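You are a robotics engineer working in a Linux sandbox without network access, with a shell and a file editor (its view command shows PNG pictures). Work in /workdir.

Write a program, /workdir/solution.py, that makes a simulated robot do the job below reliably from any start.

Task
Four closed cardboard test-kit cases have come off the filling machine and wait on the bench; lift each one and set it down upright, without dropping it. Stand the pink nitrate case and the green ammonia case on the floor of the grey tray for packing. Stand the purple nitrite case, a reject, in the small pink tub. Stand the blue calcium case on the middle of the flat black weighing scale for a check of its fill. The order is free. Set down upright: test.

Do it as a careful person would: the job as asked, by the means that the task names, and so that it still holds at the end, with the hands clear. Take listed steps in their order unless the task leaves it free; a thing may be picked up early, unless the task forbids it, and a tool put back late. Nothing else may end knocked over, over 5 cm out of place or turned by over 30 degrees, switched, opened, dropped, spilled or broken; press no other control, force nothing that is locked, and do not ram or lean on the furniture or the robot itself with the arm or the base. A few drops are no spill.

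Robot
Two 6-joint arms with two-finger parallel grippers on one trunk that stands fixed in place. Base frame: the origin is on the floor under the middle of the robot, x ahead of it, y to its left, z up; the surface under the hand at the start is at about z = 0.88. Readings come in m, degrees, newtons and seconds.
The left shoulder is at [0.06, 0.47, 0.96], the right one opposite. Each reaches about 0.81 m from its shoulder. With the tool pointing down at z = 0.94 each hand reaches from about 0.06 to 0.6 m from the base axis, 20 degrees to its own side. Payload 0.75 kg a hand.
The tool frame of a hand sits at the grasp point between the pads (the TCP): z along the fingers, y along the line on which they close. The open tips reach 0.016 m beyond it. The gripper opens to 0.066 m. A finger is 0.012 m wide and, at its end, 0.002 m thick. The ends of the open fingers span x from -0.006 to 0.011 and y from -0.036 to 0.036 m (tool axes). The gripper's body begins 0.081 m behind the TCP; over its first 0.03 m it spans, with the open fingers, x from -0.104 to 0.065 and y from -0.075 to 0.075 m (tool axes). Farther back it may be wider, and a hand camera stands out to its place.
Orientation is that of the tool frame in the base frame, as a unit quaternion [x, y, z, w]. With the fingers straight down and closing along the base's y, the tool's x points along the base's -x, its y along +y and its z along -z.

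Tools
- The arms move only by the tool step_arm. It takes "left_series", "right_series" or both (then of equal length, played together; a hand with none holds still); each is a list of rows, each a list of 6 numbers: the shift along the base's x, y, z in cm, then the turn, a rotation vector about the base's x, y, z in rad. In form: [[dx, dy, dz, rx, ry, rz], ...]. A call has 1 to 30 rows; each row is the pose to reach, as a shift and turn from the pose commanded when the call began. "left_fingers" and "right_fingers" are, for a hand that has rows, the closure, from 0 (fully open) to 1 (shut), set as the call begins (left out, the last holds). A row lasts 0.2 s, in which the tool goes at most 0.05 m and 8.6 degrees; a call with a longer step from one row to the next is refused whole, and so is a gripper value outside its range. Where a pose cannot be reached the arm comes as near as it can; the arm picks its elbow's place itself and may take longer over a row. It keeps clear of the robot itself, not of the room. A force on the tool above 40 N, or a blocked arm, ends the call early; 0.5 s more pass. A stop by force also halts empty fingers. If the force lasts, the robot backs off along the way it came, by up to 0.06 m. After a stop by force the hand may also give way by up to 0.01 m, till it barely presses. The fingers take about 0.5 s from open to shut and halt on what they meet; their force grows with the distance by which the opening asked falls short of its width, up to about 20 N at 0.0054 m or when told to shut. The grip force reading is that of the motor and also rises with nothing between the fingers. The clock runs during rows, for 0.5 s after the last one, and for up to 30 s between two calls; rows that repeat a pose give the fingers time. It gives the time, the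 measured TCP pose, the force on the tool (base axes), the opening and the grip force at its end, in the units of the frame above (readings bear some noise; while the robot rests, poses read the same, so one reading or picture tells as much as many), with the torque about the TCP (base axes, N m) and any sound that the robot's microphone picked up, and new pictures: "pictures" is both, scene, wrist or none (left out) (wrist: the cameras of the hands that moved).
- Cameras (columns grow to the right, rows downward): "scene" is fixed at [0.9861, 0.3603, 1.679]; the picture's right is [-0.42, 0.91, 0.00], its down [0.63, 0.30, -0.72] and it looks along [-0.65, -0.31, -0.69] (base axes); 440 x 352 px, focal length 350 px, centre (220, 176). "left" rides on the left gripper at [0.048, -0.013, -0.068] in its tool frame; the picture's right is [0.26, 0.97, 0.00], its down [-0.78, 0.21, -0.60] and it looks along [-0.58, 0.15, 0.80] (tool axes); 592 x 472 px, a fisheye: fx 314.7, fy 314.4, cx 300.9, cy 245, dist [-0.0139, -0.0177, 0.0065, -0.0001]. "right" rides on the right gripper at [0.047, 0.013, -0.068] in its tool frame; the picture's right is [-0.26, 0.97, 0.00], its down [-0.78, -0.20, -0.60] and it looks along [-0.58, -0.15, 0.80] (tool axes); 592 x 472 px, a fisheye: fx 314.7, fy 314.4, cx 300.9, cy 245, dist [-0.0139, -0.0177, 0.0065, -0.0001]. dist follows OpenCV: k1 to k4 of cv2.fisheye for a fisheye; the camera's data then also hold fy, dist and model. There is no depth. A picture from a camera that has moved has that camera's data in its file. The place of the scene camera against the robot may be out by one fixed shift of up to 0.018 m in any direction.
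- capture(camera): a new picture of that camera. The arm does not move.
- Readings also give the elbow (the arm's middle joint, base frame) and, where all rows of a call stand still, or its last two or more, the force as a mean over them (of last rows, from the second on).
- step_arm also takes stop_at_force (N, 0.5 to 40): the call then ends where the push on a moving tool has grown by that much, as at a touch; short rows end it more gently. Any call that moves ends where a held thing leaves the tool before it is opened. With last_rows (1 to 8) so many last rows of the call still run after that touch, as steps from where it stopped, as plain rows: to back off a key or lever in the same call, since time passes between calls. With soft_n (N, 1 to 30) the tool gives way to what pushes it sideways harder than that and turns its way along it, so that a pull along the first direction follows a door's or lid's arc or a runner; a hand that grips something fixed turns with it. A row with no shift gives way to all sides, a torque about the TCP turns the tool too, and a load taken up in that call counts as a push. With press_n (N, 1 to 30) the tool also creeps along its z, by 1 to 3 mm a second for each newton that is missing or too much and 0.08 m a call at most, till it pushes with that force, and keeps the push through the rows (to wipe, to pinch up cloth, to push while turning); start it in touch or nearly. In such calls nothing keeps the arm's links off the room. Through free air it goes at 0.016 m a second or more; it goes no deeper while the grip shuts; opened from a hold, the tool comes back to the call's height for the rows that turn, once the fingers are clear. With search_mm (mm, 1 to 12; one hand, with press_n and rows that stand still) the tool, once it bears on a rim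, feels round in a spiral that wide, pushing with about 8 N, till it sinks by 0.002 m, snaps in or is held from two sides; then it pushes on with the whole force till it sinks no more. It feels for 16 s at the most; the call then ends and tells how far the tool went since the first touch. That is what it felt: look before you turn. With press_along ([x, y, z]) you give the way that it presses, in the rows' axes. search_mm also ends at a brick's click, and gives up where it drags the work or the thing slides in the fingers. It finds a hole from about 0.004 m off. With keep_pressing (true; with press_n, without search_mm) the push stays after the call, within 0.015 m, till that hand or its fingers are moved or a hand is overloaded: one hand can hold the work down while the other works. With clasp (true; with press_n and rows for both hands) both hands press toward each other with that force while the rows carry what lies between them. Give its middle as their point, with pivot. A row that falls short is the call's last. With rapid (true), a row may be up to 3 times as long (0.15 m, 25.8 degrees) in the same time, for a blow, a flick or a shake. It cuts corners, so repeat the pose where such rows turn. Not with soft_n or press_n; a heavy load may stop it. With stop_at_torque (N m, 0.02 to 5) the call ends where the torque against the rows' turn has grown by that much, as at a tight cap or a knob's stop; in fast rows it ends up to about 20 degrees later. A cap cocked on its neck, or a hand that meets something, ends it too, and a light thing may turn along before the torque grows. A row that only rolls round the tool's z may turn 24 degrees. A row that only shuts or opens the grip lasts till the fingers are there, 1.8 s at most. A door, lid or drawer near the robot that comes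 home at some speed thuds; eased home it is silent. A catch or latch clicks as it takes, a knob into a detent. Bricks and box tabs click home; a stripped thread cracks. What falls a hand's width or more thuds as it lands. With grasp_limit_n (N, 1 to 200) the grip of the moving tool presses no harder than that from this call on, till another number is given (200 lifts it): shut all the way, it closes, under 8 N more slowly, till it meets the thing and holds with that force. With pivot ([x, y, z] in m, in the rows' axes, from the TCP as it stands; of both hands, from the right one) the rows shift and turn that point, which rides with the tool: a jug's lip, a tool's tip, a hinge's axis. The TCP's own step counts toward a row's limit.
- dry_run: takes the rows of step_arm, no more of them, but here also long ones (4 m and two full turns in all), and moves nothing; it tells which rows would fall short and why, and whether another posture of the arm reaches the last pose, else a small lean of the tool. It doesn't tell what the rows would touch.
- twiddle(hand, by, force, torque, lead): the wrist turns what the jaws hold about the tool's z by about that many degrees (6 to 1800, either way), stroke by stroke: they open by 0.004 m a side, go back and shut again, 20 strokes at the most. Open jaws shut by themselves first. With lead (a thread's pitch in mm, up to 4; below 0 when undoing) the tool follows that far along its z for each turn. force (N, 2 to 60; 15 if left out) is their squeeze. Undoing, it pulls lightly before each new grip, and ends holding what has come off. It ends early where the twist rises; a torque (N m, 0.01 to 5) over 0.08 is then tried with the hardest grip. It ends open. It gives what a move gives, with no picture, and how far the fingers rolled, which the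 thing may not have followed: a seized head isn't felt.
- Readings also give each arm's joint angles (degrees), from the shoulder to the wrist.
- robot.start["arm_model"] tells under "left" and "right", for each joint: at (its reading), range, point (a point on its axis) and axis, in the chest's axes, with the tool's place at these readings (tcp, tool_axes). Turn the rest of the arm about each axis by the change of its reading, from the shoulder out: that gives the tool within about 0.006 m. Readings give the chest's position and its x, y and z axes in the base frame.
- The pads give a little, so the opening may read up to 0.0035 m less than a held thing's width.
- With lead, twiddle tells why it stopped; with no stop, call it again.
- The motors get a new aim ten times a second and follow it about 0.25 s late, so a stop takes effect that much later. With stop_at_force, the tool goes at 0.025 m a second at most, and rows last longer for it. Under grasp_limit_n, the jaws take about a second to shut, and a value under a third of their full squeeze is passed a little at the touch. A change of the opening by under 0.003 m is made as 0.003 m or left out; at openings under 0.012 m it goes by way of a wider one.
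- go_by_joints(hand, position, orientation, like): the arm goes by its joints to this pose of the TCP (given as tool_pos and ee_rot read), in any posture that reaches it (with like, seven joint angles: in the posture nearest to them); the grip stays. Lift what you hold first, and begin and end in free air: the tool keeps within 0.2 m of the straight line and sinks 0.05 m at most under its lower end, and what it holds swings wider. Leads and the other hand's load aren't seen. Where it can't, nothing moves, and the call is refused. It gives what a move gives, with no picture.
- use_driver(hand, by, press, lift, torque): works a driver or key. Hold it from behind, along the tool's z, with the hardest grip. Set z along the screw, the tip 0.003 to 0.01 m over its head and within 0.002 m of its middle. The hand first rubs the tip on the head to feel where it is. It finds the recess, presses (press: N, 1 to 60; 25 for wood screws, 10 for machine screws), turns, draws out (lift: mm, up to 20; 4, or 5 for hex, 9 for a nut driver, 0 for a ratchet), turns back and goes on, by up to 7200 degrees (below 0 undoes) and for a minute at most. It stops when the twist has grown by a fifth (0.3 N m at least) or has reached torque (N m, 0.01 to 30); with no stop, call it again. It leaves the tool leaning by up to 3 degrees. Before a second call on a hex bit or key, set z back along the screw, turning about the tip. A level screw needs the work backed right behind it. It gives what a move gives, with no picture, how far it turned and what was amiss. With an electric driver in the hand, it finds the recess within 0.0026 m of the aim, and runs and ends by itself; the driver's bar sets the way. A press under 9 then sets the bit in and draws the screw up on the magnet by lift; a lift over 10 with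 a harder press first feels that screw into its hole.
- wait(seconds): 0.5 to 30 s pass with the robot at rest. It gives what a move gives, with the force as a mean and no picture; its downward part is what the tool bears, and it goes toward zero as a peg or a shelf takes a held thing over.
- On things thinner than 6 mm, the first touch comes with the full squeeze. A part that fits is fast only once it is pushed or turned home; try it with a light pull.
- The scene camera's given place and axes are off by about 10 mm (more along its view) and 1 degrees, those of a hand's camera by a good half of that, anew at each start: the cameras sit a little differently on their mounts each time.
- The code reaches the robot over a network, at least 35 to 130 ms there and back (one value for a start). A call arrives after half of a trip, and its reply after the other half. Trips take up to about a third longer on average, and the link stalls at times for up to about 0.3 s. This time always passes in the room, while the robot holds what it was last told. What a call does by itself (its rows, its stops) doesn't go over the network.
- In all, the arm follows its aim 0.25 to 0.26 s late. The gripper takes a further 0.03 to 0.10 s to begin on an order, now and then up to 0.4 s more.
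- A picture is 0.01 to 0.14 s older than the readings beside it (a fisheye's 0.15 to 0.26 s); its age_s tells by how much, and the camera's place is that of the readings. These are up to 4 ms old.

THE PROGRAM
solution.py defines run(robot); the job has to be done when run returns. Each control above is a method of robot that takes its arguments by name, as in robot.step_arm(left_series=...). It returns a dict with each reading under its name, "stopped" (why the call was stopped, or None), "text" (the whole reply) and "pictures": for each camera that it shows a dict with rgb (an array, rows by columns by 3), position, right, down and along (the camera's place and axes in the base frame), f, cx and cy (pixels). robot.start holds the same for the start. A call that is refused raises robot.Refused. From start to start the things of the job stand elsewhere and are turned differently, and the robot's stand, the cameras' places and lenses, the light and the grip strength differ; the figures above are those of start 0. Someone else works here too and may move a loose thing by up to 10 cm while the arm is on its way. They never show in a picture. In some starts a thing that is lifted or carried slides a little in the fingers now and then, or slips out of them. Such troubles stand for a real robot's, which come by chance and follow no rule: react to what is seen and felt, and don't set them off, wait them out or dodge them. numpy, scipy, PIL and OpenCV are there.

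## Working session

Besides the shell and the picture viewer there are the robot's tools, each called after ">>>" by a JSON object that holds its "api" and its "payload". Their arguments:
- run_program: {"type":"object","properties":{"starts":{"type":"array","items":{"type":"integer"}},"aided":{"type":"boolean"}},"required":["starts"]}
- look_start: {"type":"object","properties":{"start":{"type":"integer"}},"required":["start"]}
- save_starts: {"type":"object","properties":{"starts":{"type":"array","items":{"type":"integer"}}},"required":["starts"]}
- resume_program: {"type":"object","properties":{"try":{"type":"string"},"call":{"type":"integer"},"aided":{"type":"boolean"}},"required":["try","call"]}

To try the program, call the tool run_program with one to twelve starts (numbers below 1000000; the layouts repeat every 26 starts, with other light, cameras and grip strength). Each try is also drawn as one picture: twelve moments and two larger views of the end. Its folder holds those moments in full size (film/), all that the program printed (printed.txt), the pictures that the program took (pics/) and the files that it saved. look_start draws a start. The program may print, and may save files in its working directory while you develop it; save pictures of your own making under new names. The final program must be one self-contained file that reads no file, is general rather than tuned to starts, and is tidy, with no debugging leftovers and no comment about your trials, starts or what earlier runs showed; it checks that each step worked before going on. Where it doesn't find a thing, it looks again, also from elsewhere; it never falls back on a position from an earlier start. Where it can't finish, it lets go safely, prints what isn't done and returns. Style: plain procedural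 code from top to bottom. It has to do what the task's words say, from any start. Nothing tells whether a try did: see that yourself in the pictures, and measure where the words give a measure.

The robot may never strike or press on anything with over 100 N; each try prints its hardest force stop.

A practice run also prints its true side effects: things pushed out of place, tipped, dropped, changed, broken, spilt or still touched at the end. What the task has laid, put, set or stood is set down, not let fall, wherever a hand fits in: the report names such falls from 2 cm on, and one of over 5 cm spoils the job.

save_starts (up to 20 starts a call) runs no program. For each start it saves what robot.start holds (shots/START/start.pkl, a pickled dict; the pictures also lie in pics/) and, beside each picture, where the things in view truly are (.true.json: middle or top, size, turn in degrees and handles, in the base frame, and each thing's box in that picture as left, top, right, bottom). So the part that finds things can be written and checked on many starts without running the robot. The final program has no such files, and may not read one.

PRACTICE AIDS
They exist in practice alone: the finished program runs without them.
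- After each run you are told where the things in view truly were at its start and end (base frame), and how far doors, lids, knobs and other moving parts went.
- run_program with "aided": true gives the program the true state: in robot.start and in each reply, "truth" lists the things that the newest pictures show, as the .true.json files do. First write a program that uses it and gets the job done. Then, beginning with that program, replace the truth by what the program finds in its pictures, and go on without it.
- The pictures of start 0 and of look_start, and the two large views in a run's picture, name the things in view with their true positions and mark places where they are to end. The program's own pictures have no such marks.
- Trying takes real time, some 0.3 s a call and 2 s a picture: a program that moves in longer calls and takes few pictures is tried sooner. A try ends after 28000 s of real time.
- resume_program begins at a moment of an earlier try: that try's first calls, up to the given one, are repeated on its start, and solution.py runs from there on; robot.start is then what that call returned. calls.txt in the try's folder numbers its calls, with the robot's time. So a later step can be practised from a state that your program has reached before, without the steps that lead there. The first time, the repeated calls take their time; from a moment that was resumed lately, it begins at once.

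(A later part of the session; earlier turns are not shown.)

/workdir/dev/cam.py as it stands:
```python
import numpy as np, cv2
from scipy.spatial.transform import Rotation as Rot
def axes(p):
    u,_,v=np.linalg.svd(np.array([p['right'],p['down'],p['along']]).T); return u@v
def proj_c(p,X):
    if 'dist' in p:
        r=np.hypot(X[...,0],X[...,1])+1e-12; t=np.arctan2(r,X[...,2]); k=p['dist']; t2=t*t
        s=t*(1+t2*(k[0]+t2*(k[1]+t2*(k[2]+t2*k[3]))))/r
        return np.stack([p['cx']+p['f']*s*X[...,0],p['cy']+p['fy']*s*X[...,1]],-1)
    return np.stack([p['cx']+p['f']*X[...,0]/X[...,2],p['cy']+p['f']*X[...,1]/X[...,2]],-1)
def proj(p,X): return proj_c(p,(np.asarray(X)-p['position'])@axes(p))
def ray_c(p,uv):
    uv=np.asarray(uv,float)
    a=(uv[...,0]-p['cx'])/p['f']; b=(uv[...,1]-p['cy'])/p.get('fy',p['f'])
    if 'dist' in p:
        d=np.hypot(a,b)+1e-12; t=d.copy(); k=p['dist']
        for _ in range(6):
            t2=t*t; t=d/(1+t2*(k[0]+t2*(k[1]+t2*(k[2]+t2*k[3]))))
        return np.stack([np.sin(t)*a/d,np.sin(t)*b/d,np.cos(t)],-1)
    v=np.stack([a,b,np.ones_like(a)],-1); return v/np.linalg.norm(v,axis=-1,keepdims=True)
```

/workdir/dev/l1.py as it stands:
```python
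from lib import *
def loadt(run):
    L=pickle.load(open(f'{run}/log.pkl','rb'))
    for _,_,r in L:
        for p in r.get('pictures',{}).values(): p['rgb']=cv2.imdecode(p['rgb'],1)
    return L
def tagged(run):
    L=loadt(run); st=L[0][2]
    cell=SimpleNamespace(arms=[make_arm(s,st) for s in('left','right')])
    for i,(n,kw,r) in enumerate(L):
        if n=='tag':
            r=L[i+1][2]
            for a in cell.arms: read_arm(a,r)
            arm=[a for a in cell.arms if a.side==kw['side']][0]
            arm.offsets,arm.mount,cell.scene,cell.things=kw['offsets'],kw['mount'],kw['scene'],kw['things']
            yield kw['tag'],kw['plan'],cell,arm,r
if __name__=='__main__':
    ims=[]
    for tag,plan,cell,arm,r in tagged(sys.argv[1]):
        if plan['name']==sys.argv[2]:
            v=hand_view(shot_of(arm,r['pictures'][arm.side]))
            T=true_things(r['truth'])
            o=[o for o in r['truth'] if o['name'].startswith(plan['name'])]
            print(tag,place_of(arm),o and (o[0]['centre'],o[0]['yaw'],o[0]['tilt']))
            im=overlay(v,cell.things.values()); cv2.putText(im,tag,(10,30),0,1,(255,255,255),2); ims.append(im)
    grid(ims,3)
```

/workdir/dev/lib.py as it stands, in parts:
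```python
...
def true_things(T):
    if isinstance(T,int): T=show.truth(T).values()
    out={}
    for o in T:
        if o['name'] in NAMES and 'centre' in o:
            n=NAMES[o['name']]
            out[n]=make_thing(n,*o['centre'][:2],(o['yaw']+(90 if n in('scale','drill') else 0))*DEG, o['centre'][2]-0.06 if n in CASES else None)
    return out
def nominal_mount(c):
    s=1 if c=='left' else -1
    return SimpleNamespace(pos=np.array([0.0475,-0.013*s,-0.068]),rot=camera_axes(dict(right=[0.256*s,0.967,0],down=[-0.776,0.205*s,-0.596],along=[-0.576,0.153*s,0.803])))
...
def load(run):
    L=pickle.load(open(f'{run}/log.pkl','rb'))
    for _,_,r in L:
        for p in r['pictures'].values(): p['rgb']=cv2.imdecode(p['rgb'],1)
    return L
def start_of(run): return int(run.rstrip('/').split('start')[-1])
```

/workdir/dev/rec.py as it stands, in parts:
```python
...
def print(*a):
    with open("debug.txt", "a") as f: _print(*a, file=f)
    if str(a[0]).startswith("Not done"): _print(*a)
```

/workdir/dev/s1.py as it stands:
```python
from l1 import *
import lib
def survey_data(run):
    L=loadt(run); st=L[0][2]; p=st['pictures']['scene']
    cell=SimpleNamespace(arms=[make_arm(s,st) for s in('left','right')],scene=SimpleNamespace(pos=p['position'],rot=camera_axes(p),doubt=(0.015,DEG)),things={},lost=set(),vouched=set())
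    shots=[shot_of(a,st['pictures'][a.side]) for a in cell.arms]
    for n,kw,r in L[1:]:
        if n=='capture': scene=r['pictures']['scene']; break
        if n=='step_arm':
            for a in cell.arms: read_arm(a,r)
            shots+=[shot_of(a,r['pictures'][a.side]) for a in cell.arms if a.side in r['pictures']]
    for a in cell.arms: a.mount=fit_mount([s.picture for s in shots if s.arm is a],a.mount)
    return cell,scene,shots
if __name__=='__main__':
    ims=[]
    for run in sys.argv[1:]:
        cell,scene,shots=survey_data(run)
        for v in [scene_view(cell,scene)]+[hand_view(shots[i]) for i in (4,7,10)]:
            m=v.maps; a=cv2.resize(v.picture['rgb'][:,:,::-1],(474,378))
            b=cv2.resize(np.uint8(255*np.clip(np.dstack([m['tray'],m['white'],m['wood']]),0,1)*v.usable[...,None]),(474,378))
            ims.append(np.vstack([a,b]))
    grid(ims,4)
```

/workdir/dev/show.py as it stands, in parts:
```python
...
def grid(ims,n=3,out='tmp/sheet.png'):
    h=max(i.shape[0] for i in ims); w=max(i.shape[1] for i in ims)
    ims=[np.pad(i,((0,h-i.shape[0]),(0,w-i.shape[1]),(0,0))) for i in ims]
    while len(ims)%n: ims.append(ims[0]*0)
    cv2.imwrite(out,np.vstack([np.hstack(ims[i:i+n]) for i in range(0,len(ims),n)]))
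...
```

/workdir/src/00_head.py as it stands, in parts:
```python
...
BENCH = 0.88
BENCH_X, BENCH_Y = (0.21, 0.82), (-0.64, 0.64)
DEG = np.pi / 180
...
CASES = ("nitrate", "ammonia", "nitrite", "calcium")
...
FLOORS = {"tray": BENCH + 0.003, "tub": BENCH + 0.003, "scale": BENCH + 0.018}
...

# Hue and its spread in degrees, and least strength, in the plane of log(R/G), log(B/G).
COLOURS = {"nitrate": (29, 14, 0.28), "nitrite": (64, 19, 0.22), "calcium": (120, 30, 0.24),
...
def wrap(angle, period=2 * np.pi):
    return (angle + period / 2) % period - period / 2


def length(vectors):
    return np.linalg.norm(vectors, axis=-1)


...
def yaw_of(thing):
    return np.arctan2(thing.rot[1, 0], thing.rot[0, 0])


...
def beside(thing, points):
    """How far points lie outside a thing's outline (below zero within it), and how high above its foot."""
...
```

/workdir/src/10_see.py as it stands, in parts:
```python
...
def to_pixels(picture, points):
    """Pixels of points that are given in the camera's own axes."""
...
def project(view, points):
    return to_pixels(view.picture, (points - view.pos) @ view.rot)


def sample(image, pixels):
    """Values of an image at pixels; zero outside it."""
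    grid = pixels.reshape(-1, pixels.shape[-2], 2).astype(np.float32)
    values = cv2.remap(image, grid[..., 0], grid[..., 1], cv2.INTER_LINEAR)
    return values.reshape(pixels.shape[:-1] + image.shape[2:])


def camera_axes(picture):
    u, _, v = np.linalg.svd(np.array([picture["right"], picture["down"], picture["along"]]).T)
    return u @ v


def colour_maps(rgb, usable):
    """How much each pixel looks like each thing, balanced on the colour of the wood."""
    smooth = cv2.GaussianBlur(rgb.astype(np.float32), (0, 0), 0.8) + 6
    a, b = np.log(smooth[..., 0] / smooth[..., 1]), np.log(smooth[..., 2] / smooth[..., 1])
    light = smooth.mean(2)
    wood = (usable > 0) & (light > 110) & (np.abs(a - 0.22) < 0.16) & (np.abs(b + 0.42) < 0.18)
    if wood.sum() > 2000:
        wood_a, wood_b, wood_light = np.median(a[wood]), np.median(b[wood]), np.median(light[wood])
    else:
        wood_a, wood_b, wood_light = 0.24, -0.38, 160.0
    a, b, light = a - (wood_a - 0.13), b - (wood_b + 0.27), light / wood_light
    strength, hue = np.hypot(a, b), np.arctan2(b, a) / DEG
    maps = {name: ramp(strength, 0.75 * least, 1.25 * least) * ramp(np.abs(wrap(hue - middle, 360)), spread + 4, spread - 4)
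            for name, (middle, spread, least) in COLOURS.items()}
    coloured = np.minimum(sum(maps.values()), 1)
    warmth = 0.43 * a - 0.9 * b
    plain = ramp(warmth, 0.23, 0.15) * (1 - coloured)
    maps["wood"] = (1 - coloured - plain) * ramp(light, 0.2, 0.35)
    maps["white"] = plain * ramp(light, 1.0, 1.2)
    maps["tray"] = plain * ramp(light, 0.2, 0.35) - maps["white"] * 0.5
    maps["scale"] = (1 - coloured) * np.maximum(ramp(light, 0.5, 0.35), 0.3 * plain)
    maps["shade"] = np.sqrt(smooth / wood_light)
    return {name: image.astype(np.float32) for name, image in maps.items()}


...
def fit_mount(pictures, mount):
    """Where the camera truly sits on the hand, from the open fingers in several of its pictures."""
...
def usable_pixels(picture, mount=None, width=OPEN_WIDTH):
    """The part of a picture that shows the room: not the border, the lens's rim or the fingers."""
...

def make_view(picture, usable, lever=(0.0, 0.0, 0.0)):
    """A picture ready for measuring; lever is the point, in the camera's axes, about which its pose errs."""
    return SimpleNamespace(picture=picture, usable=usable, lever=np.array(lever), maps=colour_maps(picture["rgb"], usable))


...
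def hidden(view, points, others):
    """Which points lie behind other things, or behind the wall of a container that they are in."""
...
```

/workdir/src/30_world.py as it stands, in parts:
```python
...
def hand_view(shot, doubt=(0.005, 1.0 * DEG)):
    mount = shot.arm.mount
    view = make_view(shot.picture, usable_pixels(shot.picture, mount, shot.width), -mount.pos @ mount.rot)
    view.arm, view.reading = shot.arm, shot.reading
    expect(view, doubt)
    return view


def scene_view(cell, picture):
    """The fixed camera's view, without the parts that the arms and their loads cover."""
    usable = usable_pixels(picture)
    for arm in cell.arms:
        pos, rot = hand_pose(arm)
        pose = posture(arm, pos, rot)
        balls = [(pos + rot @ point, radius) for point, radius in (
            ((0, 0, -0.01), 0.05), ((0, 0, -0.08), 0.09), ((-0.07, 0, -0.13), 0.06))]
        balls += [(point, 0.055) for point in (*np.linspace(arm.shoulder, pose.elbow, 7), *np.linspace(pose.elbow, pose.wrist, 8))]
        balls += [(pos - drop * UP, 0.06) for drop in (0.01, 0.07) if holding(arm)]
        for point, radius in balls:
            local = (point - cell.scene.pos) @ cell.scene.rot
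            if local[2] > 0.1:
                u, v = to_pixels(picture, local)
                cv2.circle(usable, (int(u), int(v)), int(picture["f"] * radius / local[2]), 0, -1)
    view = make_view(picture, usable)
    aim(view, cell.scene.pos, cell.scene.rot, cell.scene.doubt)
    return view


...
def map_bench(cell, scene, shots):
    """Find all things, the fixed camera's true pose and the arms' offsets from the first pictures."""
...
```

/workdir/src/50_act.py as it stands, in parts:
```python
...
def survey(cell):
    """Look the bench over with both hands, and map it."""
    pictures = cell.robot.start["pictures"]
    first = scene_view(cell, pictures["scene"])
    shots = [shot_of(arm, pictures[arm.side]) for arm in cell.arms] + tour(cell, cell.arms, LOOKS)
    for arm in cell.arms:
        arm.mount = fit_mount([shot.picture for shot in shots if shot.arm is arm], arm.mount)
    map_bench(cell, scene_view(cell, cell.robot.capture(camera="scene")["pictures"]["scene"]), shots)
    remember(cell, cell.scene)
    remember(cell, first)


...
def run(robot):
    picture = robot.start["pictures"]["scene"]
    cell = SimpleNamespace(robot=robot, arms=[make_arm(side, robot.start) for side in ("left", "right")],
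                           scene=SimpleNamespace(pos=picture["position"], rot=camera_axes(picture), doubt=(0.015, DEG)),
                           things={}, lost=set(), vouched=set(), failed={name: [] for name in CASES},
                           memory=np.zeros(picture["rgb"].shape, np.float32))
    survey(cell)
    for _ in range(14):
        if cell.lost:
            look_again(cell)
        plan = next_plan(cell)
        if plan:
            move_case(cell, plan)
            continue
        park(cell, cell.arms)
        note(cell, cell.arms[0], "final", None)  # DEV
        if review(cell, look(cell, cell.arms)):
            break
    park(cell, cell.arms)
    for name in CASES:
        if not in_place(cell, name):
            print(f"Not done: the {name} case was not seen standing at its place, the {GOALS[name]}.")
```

```bash
cd /workdir; cat > dev/w1.py <<'EOF'
from s1 import *
import lib
out={}
for run in sorted(glob.glob('runs/00[78]_*')):
    cell,scene,shots=survey_data(run)
    out[run]=(cell,scene,shots)
pickle.dump(out,open('tmp/surveys.pkl','wb'))
EOF
time python3 dev/w1.py; ls -la tmp/surveys.pkl; cat dev/show.py; ls shots | head -50; ls runs/008_start122
```

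```text
-rw-r--r-- 1 agent agent 252807992 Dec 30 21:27 tmp/surveys.pkl
import pickle,sys,numpy as np,cv2
def grid(ims,n=3,out='tmp/sheet.png'):
    h=max(i.shape[0] for i in ims); w=max(i.shape[1] for i in ims)
    ims=[np.pad(i,((0,h-i.shape[0]),(0,w-i.shape[1]),(0,0))) for i in ims]
    while len(ims)%n: ims.append(ims[0]*0)
    cv2.imwrite(out,np.vstack([np.hstack(ims[i:i+n]) for i in range(0,len(ims),n)]))
from cam import *
import json
def Rz(a): return Rot.from_rotvec([0,0,a]).as_matrix()
def box_edges(size):
    s=np.array(size)/2; E=[]
    for ax in range(3):
        for a in(-1,1):
            for b in(-1,1):
                v=np.zeros((12,3)); v[:,ax]=np.linspace(-1,1,12); v[:,(ax+1)%3]=a; v[:,(ax+2)%3]=b; E.append(v*s)
    return E
def truth(s):
    T={}
    for c in('scene','left','right'):
        for o in json.load(open(f'shots/{s%26}/pics/000_{c}.true.json'))['things']:
            if 'size' in o and 'centre' in o: T[o['name']]=o
            if o['name']=='bench scale pan' : T['bench scale']={'name':'bench scale','centre':[o['top'][0]+0.018,o['top'][1],0.889],'size':[.17,.22,.018],'yaw':90.}
    return T
def draw(im,p,pts,col=(0,255,255),sc=1):
    uv=(proj(p,pts)+0.5)*sc-0.5
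    if np.abs(uv).max()<5000: cv2.polylines(im,[np.round(uv*16).astype(np.int32)],False,col,1,cv2.LINE_AA,4)
def draw_truth(im,p,T,sc=1):
    for n,o in T.items():
        if any(k in n for k in('kit','tray','tub','scale')):
            for e in box_edges(o['size']): draw(im,p,e@Rz(np.radians(o['yaw'])).T+o['centre'],sc=sc)
0
1
10
11
12
13
14
15
16
17
18
19
2
20
21
22
23
24
25
26
27
28
29
3
30
31
32
33
34
35
36
37
38
39
4
5
6
7
8
9
calls.txt
debug.txt
film
film.png
log.pkl
pics
printed.txt
solution.py
real	0m15.355s
user	0m14.199s
sys	0m1.157s
```

View /workdir/tmp/sheet.png

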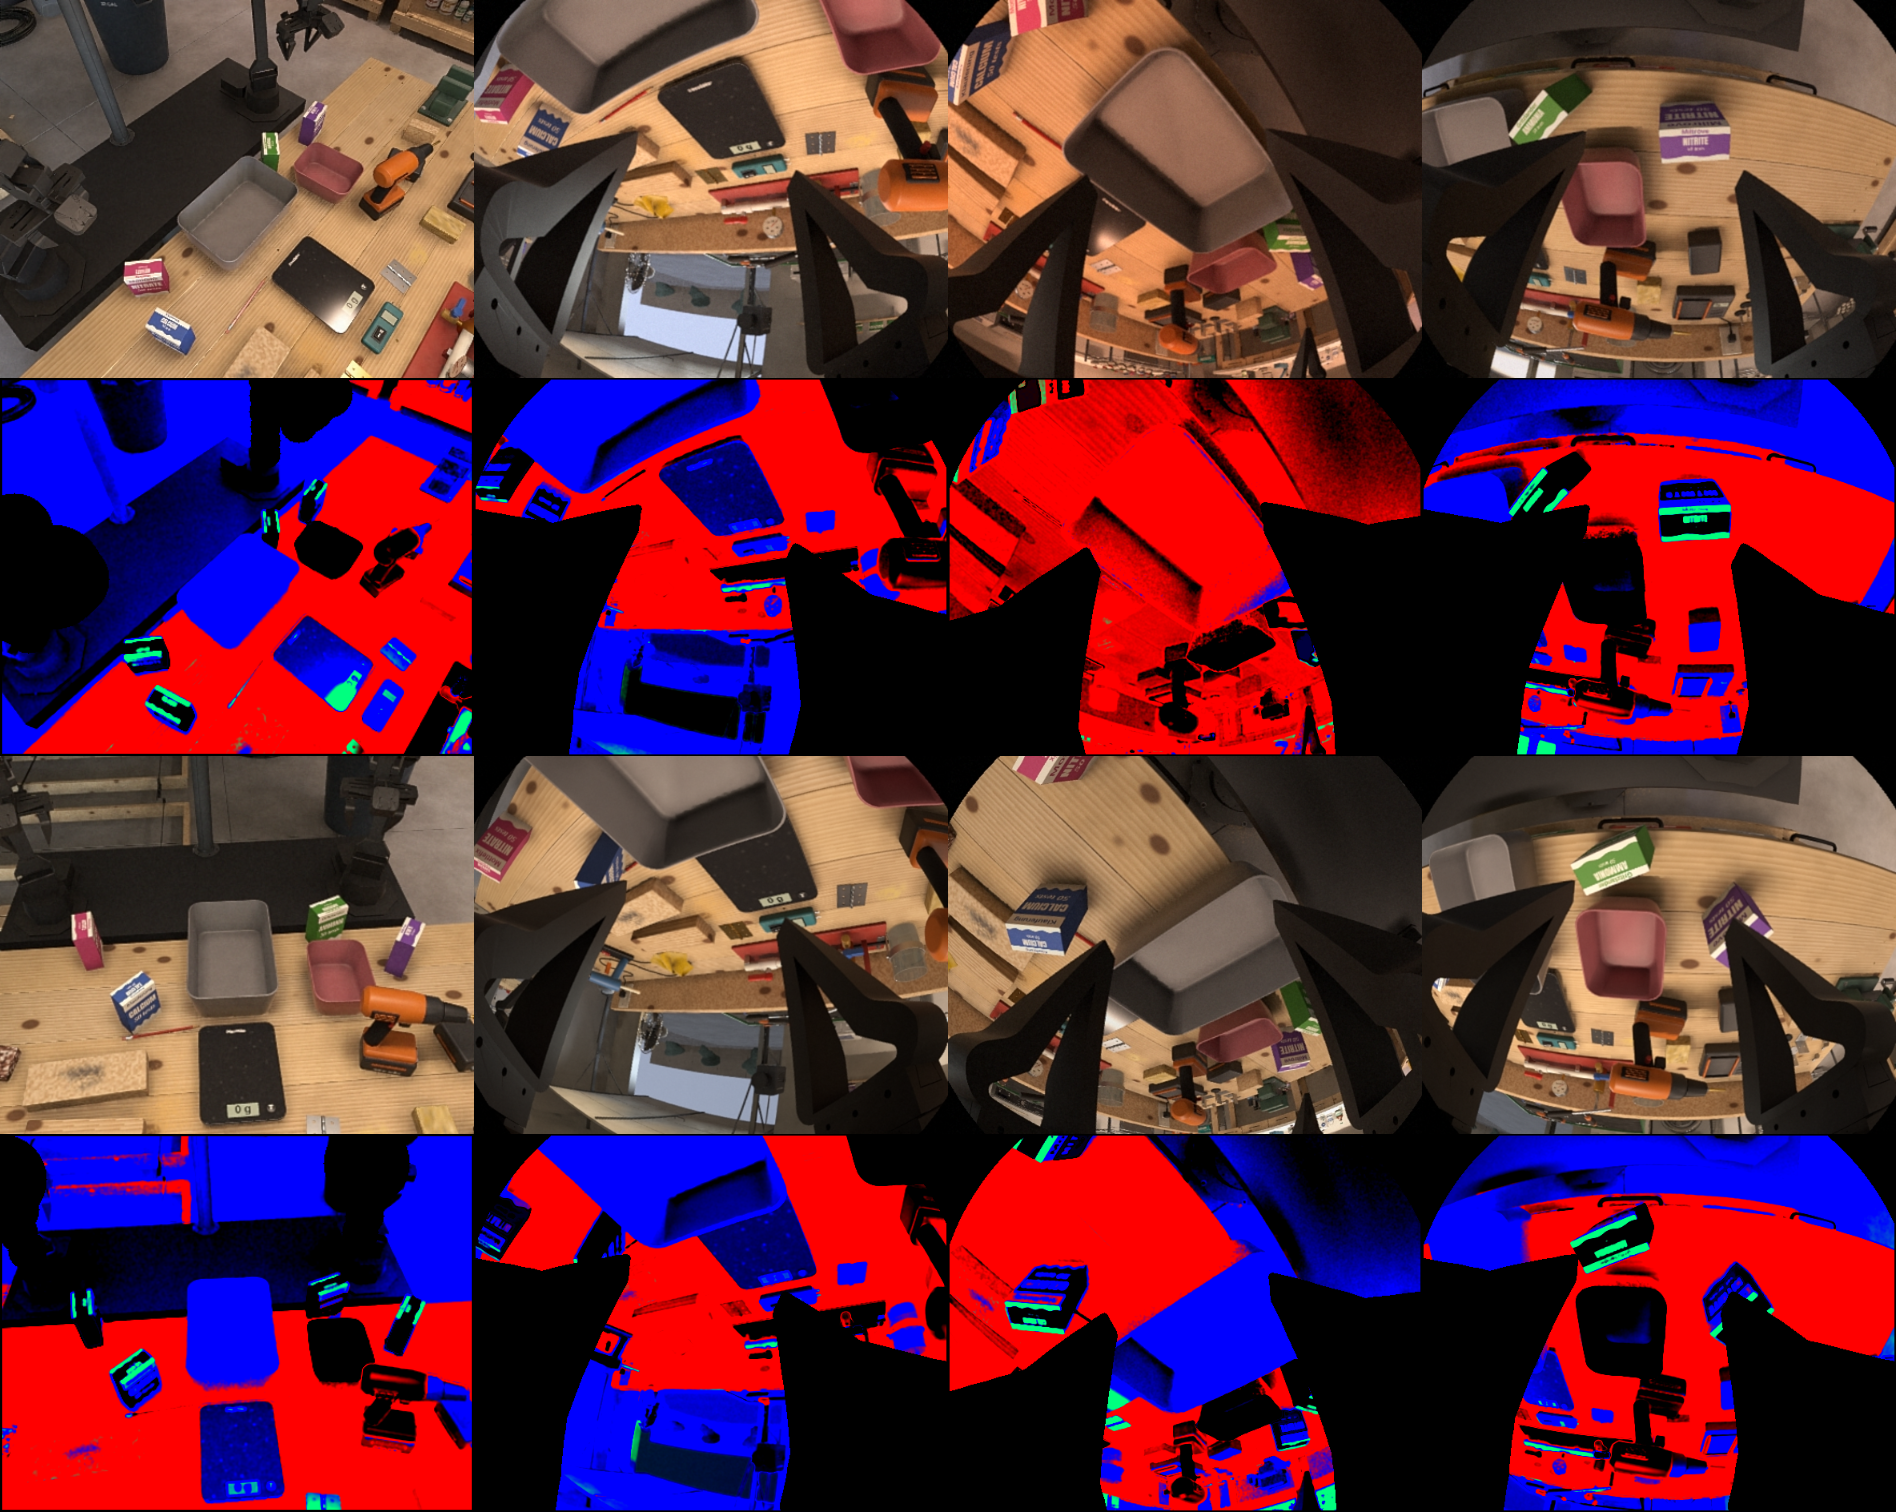

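```bash
cd /workdir; cat > dev/w2.py <<'EOF'
from lib import *
S=pickle.load(open('tmp/surveys.pkl','rb'))
g=np.stack(np.meshgrid(np.arange(0.25,0.6,0.005),np.arange(-0.55,0.55,0.005),[BENCH]),-1).reshape(-1,3)
def ab(rgb):
    s=cv2.GaussianBlur(rgb.astype(np.float32),(0,0),.8)+6
    return np.dstack([np.log(s[...,0]/s[...,1]),np.log(s[...,2]/s[...,1]),s.mean(2)])
for run,(cell,scene,shots) in S.items():
    T=true_things(start_of(run)); line=run[-3:]
    for cam in ('scene','left','right'):
        vs=[scene_view(cell,scene)] if cam=='scene' else [hand_view(s) for s in shots if s.arm.side==cam]
        R=[]
        for v in vs:
            px=project(v,g); ok=(sample(v.usable,px[None])[0]>0.99)&~hidden(v,g,T.values())&(((g-v.pos)@v.rot)[:,2]>0.05)
            for t in T.values(): ok&=beside(t,g)[0]>0.02
            if ok.sum()>200: R.append(np.median(sample(ab(v.picture['rgb']),px[ok][None])[0],0))
        R=np.array(R); line+=f" | {np.median(R,0).round(2)} ±{np.ptp(R,axis=0).round(2)}" if cam!='scene' else f" | {R[0].round(2)}"
    print(line)
EOF
python3 dev/w2.py
```

```text
110 | [  0.24  -0.32 186.82] | [  0.23  -0.32 176.8 ] ±[ 0.04  0.03 52.06] | [  0.2   -0.31 162.54] ±[ 0.02  0.04 34.96]
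111 | [  0.24  -0.33 172.02] | [  0.28  -0.36 157.32] ±[ 0.04  0.04 61.44] | [  0.28  -0.36 162.95] ±[ 0.    0.02 20.27]
112 | [  0.24  -0.31 178.63] | [  0.2   -0.28 166.9 ] ±[ 0.03  0.09 83.48] | [  0.19  -0.26 112.17] ±[ 0.11  0.22 58.36]
113 | [  0.25  -0.36 139.89] | [  0.23  -0.35 134.43] ±[ 0.02  0.02 30.08] | [  0.27  -0.39 148.88] ±[ 0.01  0.04 39.16]
114 | [  0.21  -0.34 170.16] | [  0.24  -0.37 128.04] ±[ 0.02  0.02 26.62] | [  0.27  -0.4  153.54] ±[ 0.02  0.04 43.44]
115 | [  0.22  -0.32 149.66] | [  0.25  -0.37 136.18] ±[ 0.01  0.01 27.64] | [  0.26  -0.39 143.61] ±[ 0.01  0.06 29.52]
116 | [  0.21  -0.33 167.01] | [  0.26  -0.38 159.67] ±[ 0.03  0.03 49.48] | [  0.24  -0.37 171.97] ±[ 0.03  0.02 43.98]
117 | [  0.25  -0.35 168.19] | [  0.23  -0.32 168.51] ±[ 0.01  0.02 25.94] | [  0.21  -0.36 148.58] ±[ 0.01  0.03 27.03]
118 | [  0.26  -0.37 154.82] | [  0.26  -0.36 140.41] ±[ 0.01  0.   13.95] | [  0.26  -0.39 151.32] ±[ 0.01  0.01 17.58]
119 | [  0.2   -0.34 189.08] | [  0.21  -0.34 169.07] ±[ 0.05  0.04 63.96] | [  0.25  -0.37 173.03] ±[ 0.02  0.02 49.25]
120 | [  0.21  -0.37 169.25] | [  0.27  -0.38 125.38] ±[ 0.02  0.03 58.19] | [  0.27  -0.39 164.51] ±[ 0.01  0.02 26.09]
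121 | [  0.26  -0.35 162.07] | [  0.22  -0.34 151.12] ±[ 0.04  0.05 38.62] | [  0.27  -0.38 107.38] ±[ 0.02  0.05 69.32]
122 | [  0.25  -0.35 152.38] | [  0.29  -0.37 153.42] ±[ 0.01  0.02 38.03] | [  0.45  -0.47 144.48] ±[ 0.01  0.02 24.49]
123 | [  0.24  -0.36 155.07] | [  0.3   -0.4  140.18] ±[ 0.01  0.02 13.4 ] | [  0.25  -0.37 153.87] ±[ 0.01  0.02 20.42]
124 | [  0.25  -0.33 160.22] | [  0.3   -0.36 151.07] ±[ 0.01  0.01 39.62] | [  0.27  -0.35 159.35] ±[ 0.01  0.02 59.66]
125 | [  0.24  -0.3  152.02] | [  0.27  -0.34 141.07] ±[ 0.01  0.02 38.24] | [  0.26  -0.33 155.72] ±[ 0.01  0.01 26.93]
126 | [  0.26  -0.34 147.25] | [  0.27  -0.35 140.98] ±[ 0.02  0.04 53.02] | [  0.23  -0.33 138.45] ±[ 0.04  0.03 32.78]
127 | [  0.26  -0.34 172.6 ] | [  0.32  -0.4  164.43] ±[ 0.02  0.04 28.36] | [  0.17  -0.33 140.07] ±[ 0.03  0.02 40.83]
128 | [  0.26  -0.32 166.02] | [  0.27  -0.33 155.7 ] ±[ 0.01  0.02 39.16] | [  0.28  -0.35 148.43] ±[ 0.01  0.01 27.85]
129 | [  0.25  -0.3  187.98] | [  0.21  -0.28 182.08] ±[ 0.02  0.03 23.68] | [  0.26  -0.32 184.3 ] ±[ 0.02  0.02 27.57]
130 | [  0.26  -0.36 135.56] | [  0.3   -0.4  154.09] ±[ 0.02  0.03 18.33] | [  0.28  -0.37 129.11] ±[ 0.01  0.02 31.14]
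131 | [  0.21  -0.32 171.3 ] | [  0.24  -0.34 149.48] ±[ 0.01  0.02 21.13] | [  0.27  -0.34 169.25] ±[ 0.01  0.02 25.34]
132 | [  0.26  -0.34 153.85] | [  0.24  -0.36 157.06] ±[ 0.01  0.03 22.5 ] | [  0.27  -0.37 139.32] ±[ 0.01  0.01 16.67]
134 | [  0.24  -0.35 148.98] | [  0.25  -0.36 153.68] ±[ 0.01  0.02 28.43] | [  0.25  -0.35 142.76] ±[ 0.01  0.02 21.37]
```

>>> {"api": "save_starts", "payload": {"starts": [1000,1001,1002,1003,1004,1005,1006,1007,1008,1009,1010,1011,1012,1013,1014,1015,1016,1017,1018,1019]}}

```text
shots/1000: start.pkl, pics/000_scene.true.json, pics/000_right.true.json, pics/000_left.true.json
shots/1001: start.pkl, pics/000_scene.true.json, pics/000_right.true.json, pics/000_left.true.json
shots/1002: start.pkl, pics/000_scene.true.json, pics/000_right.true.json, pics/000_left.true.json
shots/1003: start.pkl, pics/000_scene.true.json, pics/000_right.true.json, pics/000_left.true.json
shots/1004: start.pkl, pics/000_scene.true.json, pics/000_right.true.json, pics/000_left.true.json
shots/1005: start.pkl, pics/000_scene.true.json, pics/000_right.true.json, pics/000_left.true.json
shots/1006: start.pkl, pics/000_scene.true.json, pics/000_right.true.json, pics/000_left.true.json
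shots/1007: start.pkl, pics/000_scene.true.json, pics/000_right.true.json, pics/000_left.true.json
shots/1008: start.pkl, pics/000_scene.true.json, pics/000_right.true.json, pics/000_left.true.json
shots/1009: start.pkl, pics/000_scene.true.json, pics/000_right.true.json, pics/000_left.true.json
shots/1010: start.pkl, pics/000_scene.true.json, pics/000_right.true.json, pics/000_left.true.json
shots/1011: start.pkl, pics/000_scene.true.json, pics/000_right.true.json, pics/000_left.true.json
shots/1012: start.pkl, pics/000_scene.true.json, pics/000_right.true.json, pics/000_left.true.json
shots/1013: start.pkl, pics/000_scene.true.json, pics/000_right.true.json, pics/000_left.true.json
shots/1014: start.pkl, pics/000_scene.true.json, pics/000_right.true.json, pics/000_left.true.json
shots/1015: start.pkl, pics/000_scene.true.json, pics/000_right.true.json, pics/000_left.true.json
shots/1016: start.pkl, pics/000_scene.true.json, pics/000_right.true.json, pics/000_left.true.json
shots/1017: start.pkl, pics/000_scene.true.json, pics/000_right.true.json, pics/000_left.true.json
shots/1018: start.pkl, pics/000_scene.true.json, pics/000_right.true.json, pics/000_left.true.json
shots/1019: start.pkl, pics/000_scene.true.json, pics/000_right.true.json, pics/000_left.true.json
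```

```bash
cd /workdir; ls shots | wc -l; ls shots/1019 shots/1019/pics; cat > dev/w3.py <<'EOF'
from lib import *
import os
g=np.stack(np.meshgrid(np.arange(0.25,0.6,0.005),np.arange(-0.55,0.55,0.005),[BENCH]),-1).reshape(-1,3)
def ab(rgb):
    s=cv2.GaussianBlur(rgb.astype(np.float32),(0,0),.8)+6
    return np.dstack([np.log(s[...,0]/s[...,1]),np.log(s[...,2]/s[...,1]),s.mean(2)])
rows=[]
for s in sorted(map(int,os.listdir('shots'))):
    st=pickle.load(open(f'shots/{s}/start.pkl','rb')); T=true_things(s)
    for cam in ('scene','left','right'):
        p=st['pictures'][cam]
        v=SimpleNamespace(picture=p,pos=np.array(p['position']),rot=camera_axes(p),usable=usable_pixels(p,None if cam=='scene' else nominal_mount(cam)))
        px=project(v,g); ok=(sample(v.usable,px[None])[0]>0.99)&~hidden(v,g,T.values())
        for t in T.values(): ok&=beside(t,g)[0]>0.02
        if ok.sum()>300: rows.append((s,cam,np.median(sample(ab(p['rgb']),px[ok][None])[0],0),ok.sum()))
A=np.array([r[2] for r in rows]); print(len(A),np.percentile(A,[0,2,10,50,90,98,100],axis=0))
for r in rows:
    if abs(r[2][0]-0.25)>0.07 or abs(r[2][1]+0.35)>0.08 or not 105<r[2][2]<200: print(r)
EOF
python3 dev/w3.py
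```

```text
60
shots/1019:
pics
start.pkl

shots/1019/pics:
000_left.json
000_left.png
000_left.true.json
000_right.json
000_right.png
000_right.true.json
000_scene.json
000_scene.png
000_scene.true.json
180 [[  0.131  -0.431  70.764]
 [  0.175  -0.408  87.942]
 [  0.21   -0.391 128.569]
 [  0.243  -0.355 154.261]
 [  0.28   -0.319 176.862]
 [  0.296  -0.297 195.767]
 [  0.379  -0.263 220.418]]
(0, 'left', array([  0.159,  -0.344, 143.771], dtype=float32), np.int64(2291))
(1, 'left', array([  0.178,  -0.365, 168.269], dtype=float32), np.int64(1531))
(8, 'right', array([ 0.237, -0.321, 88.24 ], dtype=float32), np.int64(2946))
(16, 'left', array([ 0.277, -0.383, 82.858], dtype=float32), np.int64(1206))
(17, 'right', array([ 0.233, -0.362, 70.764], dtype=float32), np.int64(2895))
(18, 'scene', array([  0.171,  -0.332, 206.523], dtype=float32), np.int64(4339))
(24, 'left', array([  0.131,  -0.263, 220.418], dtype=float32), np.int64(2364))
(31, 'right', array([ 0.242, -0.378, 93.169], dtype=float32), np.int64(1107))
(33, 'right', array([  0.379,  -0.431, 154.99 ], dtype=float32), np.int64(1965))
(34, 'right', array([ 0.241, -0.315, 87.531], dtype=float32), np.int64(3594))
(1004, 'left', array([ 0.309, -0.399, 75.055], dtype=float32), np.int64(1208))
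(1005, 'right', array([ 0.25 , -0.382, 92.237], dtype=float32), np.int64(2892))
(1008, 'right', array([  0.165,  -0.314, 126.969], dtype=float32), np.int64(965))
```

```bash
cd /workdir; cat > dev/w4.py <<'EOF'
from lib import *
ims=[]
for s,c in ((17,'right'),(1004,'left'),(24,'left'),(33,'right'),(16,'left'),(1008,'right')):
    ims.append(cv2.resize(cv2.imread(f'shots/{s}/pics/000_{c}.png'),(474,378)))
grid(ims,3)
EOF
python3 dev/w4.py
```

```text
(no output)
```

View /workdir/tmp/sheet.png

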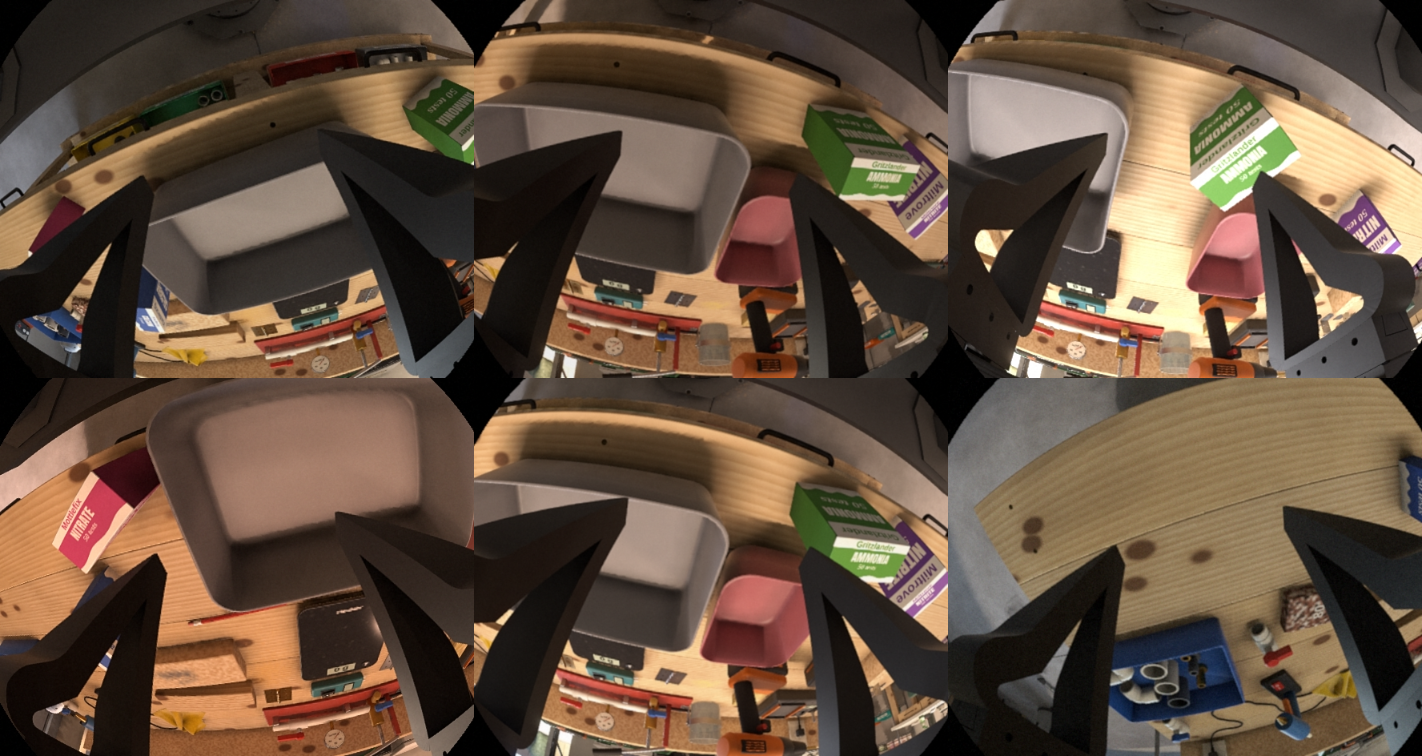

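```bash
cd /workdir; cp -r src src_v2; python3 - <<'EOF'
import re
p='src/10_see.py'; s=open(p).read()
old=s[s.index('def colour_maps'):s.index('    strength, hue = np.hypot(a, b)')]
new='''def white_balance(pictures, mount=None):
    """Gains that take out a camera's colour cast. Most of what is bright in the plane of the bench is wood."""
    points = np.dstack(np.meshgrid(np.linspace(0.25, 0.65, 60), np.linspace(*BENCH_Y, 160), BENCH))
    colours = []
    for picture in pictures:
        pixels = to_pixels(picture, (points - picture["position"]) @ camera_axes(picture))
        colours.append(sample(picture["rgb"], pixels)[sample(usable_pixels(picture, mount), pixels) > 0.99])
    colours = np.vstack(colours) + 1.0
    bright = colours[(colours[:, 1] > np.median(colours[:, 1])) & (colours.max(1) < 250)]
    return WOOD / np.median(bright / bright[:, 1:2], 0)


def colour_maps(rgb, usable):
    """How much each pixel of a balanced picture looks like each thing."""
    smooth = cv2.GaussianBlur(np.float32(rgb), (0, 0), 0.8) + 6
    a, b = np.log(smooth[..., 0] / smooth[..., 1]) - 0.11, np.log(smooth[..., 2] / smooth[..., 1]) + 0.09
    light = smooth.mean(2)
    wood = (usable > 0) & (light > 110) & (np.hypot(a - 0.13, b + 0.27) < 0.15)
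    wood_light = np.median(light[wood]) if wood.sum() > 2000 else 160.0
    light = light / wood_light
'''
s=s.replace(old,new)
s=s.replace('''def make_view(picture, usable, lever=(0.0, 0.0, 0.0)):''','''def make_view(picture, usable, gains, lever=(0.0, 0.0, 0.0)):''')
s=s.replace('''    return SimpleNamespace(picture=picture, usable=usable, lever=np.array(lever), maps=colour_maps(picture["rgb"], usable))''',
'''    return SimpleNamespace(picture=picture, usable=usable, gains=gains, lever=np.array(lever),
                           maps=colour_maps(picture["rgb"] * gains, usable))''')
open(p,'w').write(s)
p='src/00_head.py'; s=open(p).read()
s=s.replace('''# Hue and its spread''','''WOOD = np.array([1.285, 1.0, 0.685])
# Hue and its spread''')
open(p,'w').write(s)
p='src/30_world.py'; s=open(p).read()
s=s.replace('shot.width), -mount.pos @ mount.rot)','shot.width), shot.arm.gains, -mount.pos @ mount.rot)')
s=s.replace('view = make_view(picture, usable)','view = make_view(picture, usable, cell.scene.gains)')
open(p,'w').write(s)
p='src/50_act.py'; s=open(p).read()
s=s.replace('''        arm.mount = fit_mount([shot.picture for shot in shots if shot.arm is arm], arm.mount)
''','''        own = [shot.picture for shot in shots if shot.arm is arm]
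        arm.mount, arm.gains = fit_mount(own, arm.mount), white_balance(own, arm.mount)
''')
s=s.replace('''                           scene=SimpleNamespace(pos=picture["position"], rot=camera_axes(picture), doubt=(0.015, DEG)),
''','''                           scene=SimpleNamespace(pos=picture["position"], rot=camera_axes(picture), doubt=(0.015, DEG),
                                                 gains=white_balance([picture])),
''')
open(p,'w').write(s)
EOF
cat > dev/w5.py <<'EOF'
from lib import *
S=pickle.load(open('tmp/surveys.pkl','rb'))
E=[]
for run,(cell,scene,shots) in S.items():
    line=run[-3:]
    for cam in ('scene','left','right'):
        if cam=='scene': ps=[scene]; m=None
        else: ps=[s.picture for s in shots if s.arm.side==cam]; m=[a.mount for a in cell.arms if a.side==cam][0]
        g=white_balance(ps,m); R=[]
        for p in ps:
            s=cv2.GaussianBlur(np.float32(p['rgb']*g),(0,0),.8)+6; a,b=np.log(s[...,0]/s[...,1]),np.log(s[...,2]/s[...,1])
            w=(usable_pixels(p,m)>0)&(s.mean(2)>110)&(abs(a-.22)<.16)&(abs(b+.42)<.18); R.append([np.median(a[w]),np.median(b[w])])
        E+=R; line+=f" | {np.log(WOOD/g)[[0,2]].round(2)} {np.median(R,0).round(2)}"
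    print(line)
print(np.percentile(E,[0,5,50,95,100],axis=0))
EOF
python3 dev/w5.py
```

```text
110 | [ 0.24 -0.33] [ 0.24 -0.36] | [ 0.23 -0.31] [ 0.25 -0.38] | [ 0.19 -0.29] [ 0.25 -0.38]
111 | [ 0.24 -0.33] [ 0.25 -0.37] | [ 0.28 -0.36] [ 0.25 -0.37] | [ 0.28 -0.36] [ 0.25 -0.38]
112 | [ 0.25 -0.33] [ 0.24 -0.37] | [ 0.19 -0.27] [ 0.25 -0.38] | [ 0.19 -0.28] [ 0.26 -0.39]
113 | [ 0.26 -0.37] [ 0.25 -0.37] | [ 0.22 -0.32] [ 0.26 -0.38] | [ 0.27 -0.38] [ 0.25 -0.38]
114 | [ 0.22 -0.36] [ 0.25 -0.37] | [ 0.23 -0.35] [ 0.26 -0.39] | [ 0.27 -0.41] [ 0.25 -0.39]
115 | [ 0.23 -0.33] [ 0.25 -0.37] | [ 0.25 -0.36] [ 0.25 -0.38] | [ 0.25 -0.38] [ 0.25 -0.39]
116 | [ 0.22 -0.35] [ 0.25 -0.38] | [ 0.25 -0.38] [ 0.26 -0.38] | [ 0.24 -0.36] [ 0.25 -0.38]
117 | [ 0.25 -0.35] [ 0.24 -0.37] | [ 0.21 -0.3 ] [ 0.26 -0.39] | [ 0.2  -0.34] [ 0.25 -0.38]
118 | [ 0.26 -0.38] [ 0.25 -0.37] | [ 0.25 -0.36] [ 0.25 -0.37] | [ 0.25 -0.38] [ 0.25 -0.38]
119 | [ 0.2  -0.36] [ 0.24 -0.36] | [ 0.2  -0.33] [ 0.25 -0.38] | [ 0.23 -0.35] [ 0.26 -0.39]
120 | [ 0.21 -0.37] [ 0.25 -0.37] | [ 0.25 -0.36] [ 0.25 -0.38] | [ 0.26 -0.39] [ 0.25 -0.38]
121 | [ 0.27 -0.38] [ 0.25 -0.37] | [ 0.23 -0.33] [ 0.25 -0.4 ] | [ 0.26 -0.37] [ 0.26 -0.39]
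122 | [ 0.26 -0.36] [ 0.25 -0.38] | [ 0.29 -0.35] [ 0.26 -0.39] | [ 0.46 -0.48] [ 0.25 -0.38]
123 | [ 0.24 -0.37] [ 0.25 -0.37] | [ 0.3  -0.39] [ 0.25 -0.39] | [ 0.25 -0.37] [ 0.25 -0.38]
124 | [ 0.25 -0.32] [ 0.25 -0.38] | [ 0.29 -0.35] [ 0.25 -0.38] | [ 0.26 -0.34] [ 0.25 -0.38]
125 | [ 0.24 -0.32] [ 0.25 -0.37] | [ 0.26 -0.34] [ 0.25 -0.38] | [ 0.26 -0.33] [ 0.25 -0.37]
126 | [ 0.27 -0.35] [ 0.25 -0.38] | [ 0.28 -0.34] [ 0.25 -0.38] | [ 0.23 -0.32] [ 0.25 -0.38]
127 | [ 0.27 -0.36] [ 0.25 -0.38] | [ 0.31 -0.39] [ 0.25 -0.38] | [ 0.15 -0.31] [ 0.26 -0.38]
128 | [ 0.26 -0.34] [ 0.25 -0.37] | [ 0.27 -0.32] [ 0.25 -0.38] | [ 0.27 -0.34] [ 0.25 -0.38]
129 | [ 0.27 -0.34] [ 0.24 -0.37] | [ 0.2  -0.27] [ 0.26 -0.39] | [ 0.25 -0.31] [ 0.25 -0.38]
130 | [ 0.26 -0.38] [ 0.25 -0.38] | [ 0.29 -0.39] [ 0.25 -0.38] | [ 0.27 -0.36] [ 0.25 -0.38]
131 | [ 0.22 -0.33] [ 0.24 -0.37] | [ 0.23 -0.33] [ 0.25 -0.38] | [ 0.27 -0.33] [ 0.25 -0.39]
132 | [ 0.27 -0.36] [ 0.25 -0.37] | [ 0.24 -0.36] [ 0.25 -0.38] | [ 0.27 -0.38] [ 0.25 -0.37]
134 | [ 0.24 -0.37] [ 0.25 -0.37] | [ 0.25 -0.36] [ 0.25 -0.37] | [ 0.25 -0.35] [ 0.25 -0.37]
[[ 0.219 -0.405]
 [ 0.243 -0.395]
 [ 0.251 -0.38 ]
 [ 0.26  -0.367]
 [ 0.268 -0.358]]
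```

```bash
cd /workdir; python3 - <<'EOF'
p='src/10_see.py'; s=open(p).read()
s=s.replace('''def colour_maps(rgb, usable):
    """How much each pixel of a balanced picture looks like each thing."""
    smooth = cv2.GaussianBlur(np.float32(rgb), (0, 0), 0.8) + 6
    a, b = np.log(smooth[..., 0] / smooth[..., 1]) - 0.11, np.log(smooth[..., 2] / smooth[..., 1]) + 0.09
''','''def colour_maps(rgb, usable, gains):
    """How much each pixel looks like each thing."""
    smooth = cv2.GaussianBlur(np.float32(np.minimum(rgb * gains, 255 * gains.min())), (0, 0), 0.8) + 6
    a, b = np.log(smooth[..., 0] / smooth[..., 1]), np.log(smooth[..., 2] / smooth[..., 1])
''')
s=s.replace('colour_maps(picture["rgb"] * gains, usable))','colour_maps(picture["rgb"], usable, gains))')
open(p,'w').write(s)
p='src/00_head.py'; s=open(p).read()
s=s.replace('WOOD = np.array([1.285, 1.0, 0.685])','WOOD = np.array([1.145, 1.0, 0.755])')
open(p,'w').write(s)
EOF
cat > dev/s2.py <<'EOF'
from lib import *
import lib
from multiprocessing import Pool
cv2.setNumThreads(1)
S={}
for f in sorted(glob.glob('tmp/surveys*.pkl')): S.update(pickle.load(open(f,'rb')))
LOG=[]
lib.print=lambda *a:LOG.append(a)
def prep(run):
    cell,scene,shots=pickle.loads(pickle.dumps(S[run]))
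    cell.scene.gains=white_balance([scene])
    for a in cell.arms: a.gains=white_balance([s.picture for s in shots if s.arm is a],a.mount)
    return cell,scene,shots
def one(run):
    LOG.clear(); cell,scene,shots=prep(run); t0=time.time()
    map_bench(cell,scene_view(cell,scene),shots); T=true_things(start_of(run))
    names=[*FLOORS,*CASES]
    e=np.array([cell.things[n].pos[:2]-T[n].pos[:2] for n in names]); ey=np.array([wrap(yaw_of(cell.things[n])-yaw_of(T[n]),np.pi)/DEG for n in names])
    P=np.array([T[n].pos[:2] for n in names]); P=P-P.mean(0); A=np.zeros((7,2,3)); A[:,0,0]=A[:,1,1]=1; A[:,0,2]=-P[:,1]; A[:,1,2]=P[:,0]
    c=least_squares(lambda c:(A@c-e).ravel(),np.zeros(3),loss='cauchy',f_scale=0.002).x
    sup=[l[4]/max(l[5],1) for l in LOG if l[0]=='   found'][-7:]
    return run,1000*length(e-A@c),ey,sup,1000*c[:2],cell.lost,time.time()-t0
if __name__=='__main__':
    runs=[r for r in S if len(sys.argv)<2 or r.split('start')[-1] in sys.argv[1:]]
    R=Pool(2).map(one,runs)
    for run,e,ey,sup,c,lost,dt in R:
        if e.max()>4.5 or np.abs(ey).max()>2.5 or min(sup)<0.58 or lost or len(sys.argv)>1: print(run[-4:],e.round(),ey.round(),np.round(sup,2),c.round(),lost)
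    print('mean err',np.mean([r[1] for r in R],0).round(1),'yaw',np.mean([np.abs(r[2]) for r in R],0).round(1),'sup',np.mean([r[3] for r in R],0).round(2),'min',np.min([r[3] for r in R],0).round(2),'t',np.mean([r[6] for r in R]).round(1))
EOF
time python3 dev/s2.py
```

```text
t110 [1. 3. 2. 1. 2. 5. 2.] [ 0.  1.  1. -0.  0.  1. -1.] [0.7  0.75 0.86 0.83 0.82 0.77 0.81] [-1.  0.] set()
t112 [4. 1. 2. 5. 0. 2. 5.] [-0.  0.  0.  0.  0. -0.  1.] [0.81 0.75 0.72 0.87 0.81 0.82 0.76] [3. 4.] set()
t116 [0. 2. 8. 2. 0. 4. 6.] [-0.  0. -1.  1.  0.  0.  2.] [0.81 0.76 0.78 0.78 0.81 0.77 0.64] [-4. -3.] set()
t117 [1. 2. 6. 1. 1. 2. 1.] [-0.  1. -1. -1. -0.  1.  0.] [0.77 0.76 0.65 0.78 0.9  0.79 0.83] [-0. -2.] set()
t121 [0. 4. 6. 3. 3. 5. 2.] [ 0. -0.  2.  1. -0.  1.  1.] [0.82 0.77 0.76 0.85 0.77 0.75 0.85] [ 3. -4.] set()
t125 [0. 3. 4. 3. 1. 2. 5.] [-0.  0.  0. -0. -0.  0. -0.] [0.79 0.83 0.8  0.74 0.85 0.83 0.77] [1. 2.] set()
t130 [1. 2. 5. 2. 0. 3. 3.] [-0.  0. -1. -1. -0. -0.  0.] [0.82 0.74 0.81 0.77 0.79 0.85 0.76] [-2. -0.] set()
t134 [30.  3.  3.  1.  1.  4.  2.] [-0.  1.  0.  0.  1.  1.  0.] [0.5  0.83 0.8  0.82 0.86 0.79 0.8 ] [1. 0.] set()
mean err [1.9 1.9 3.3 1.8 0.8 3.1 2.6] yaw [0.2 0.4 0.6 0.4 0.4 0.5 0.7] sup [0.79 0.78 0.77 0.82 0.84 0.79 0.81] min [0.5  0.72 0.65 0.74 0.77 0.74 0.64] t 10.3
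real	2m5.562s
user	4m6.140s
sys	0m1.456s
```

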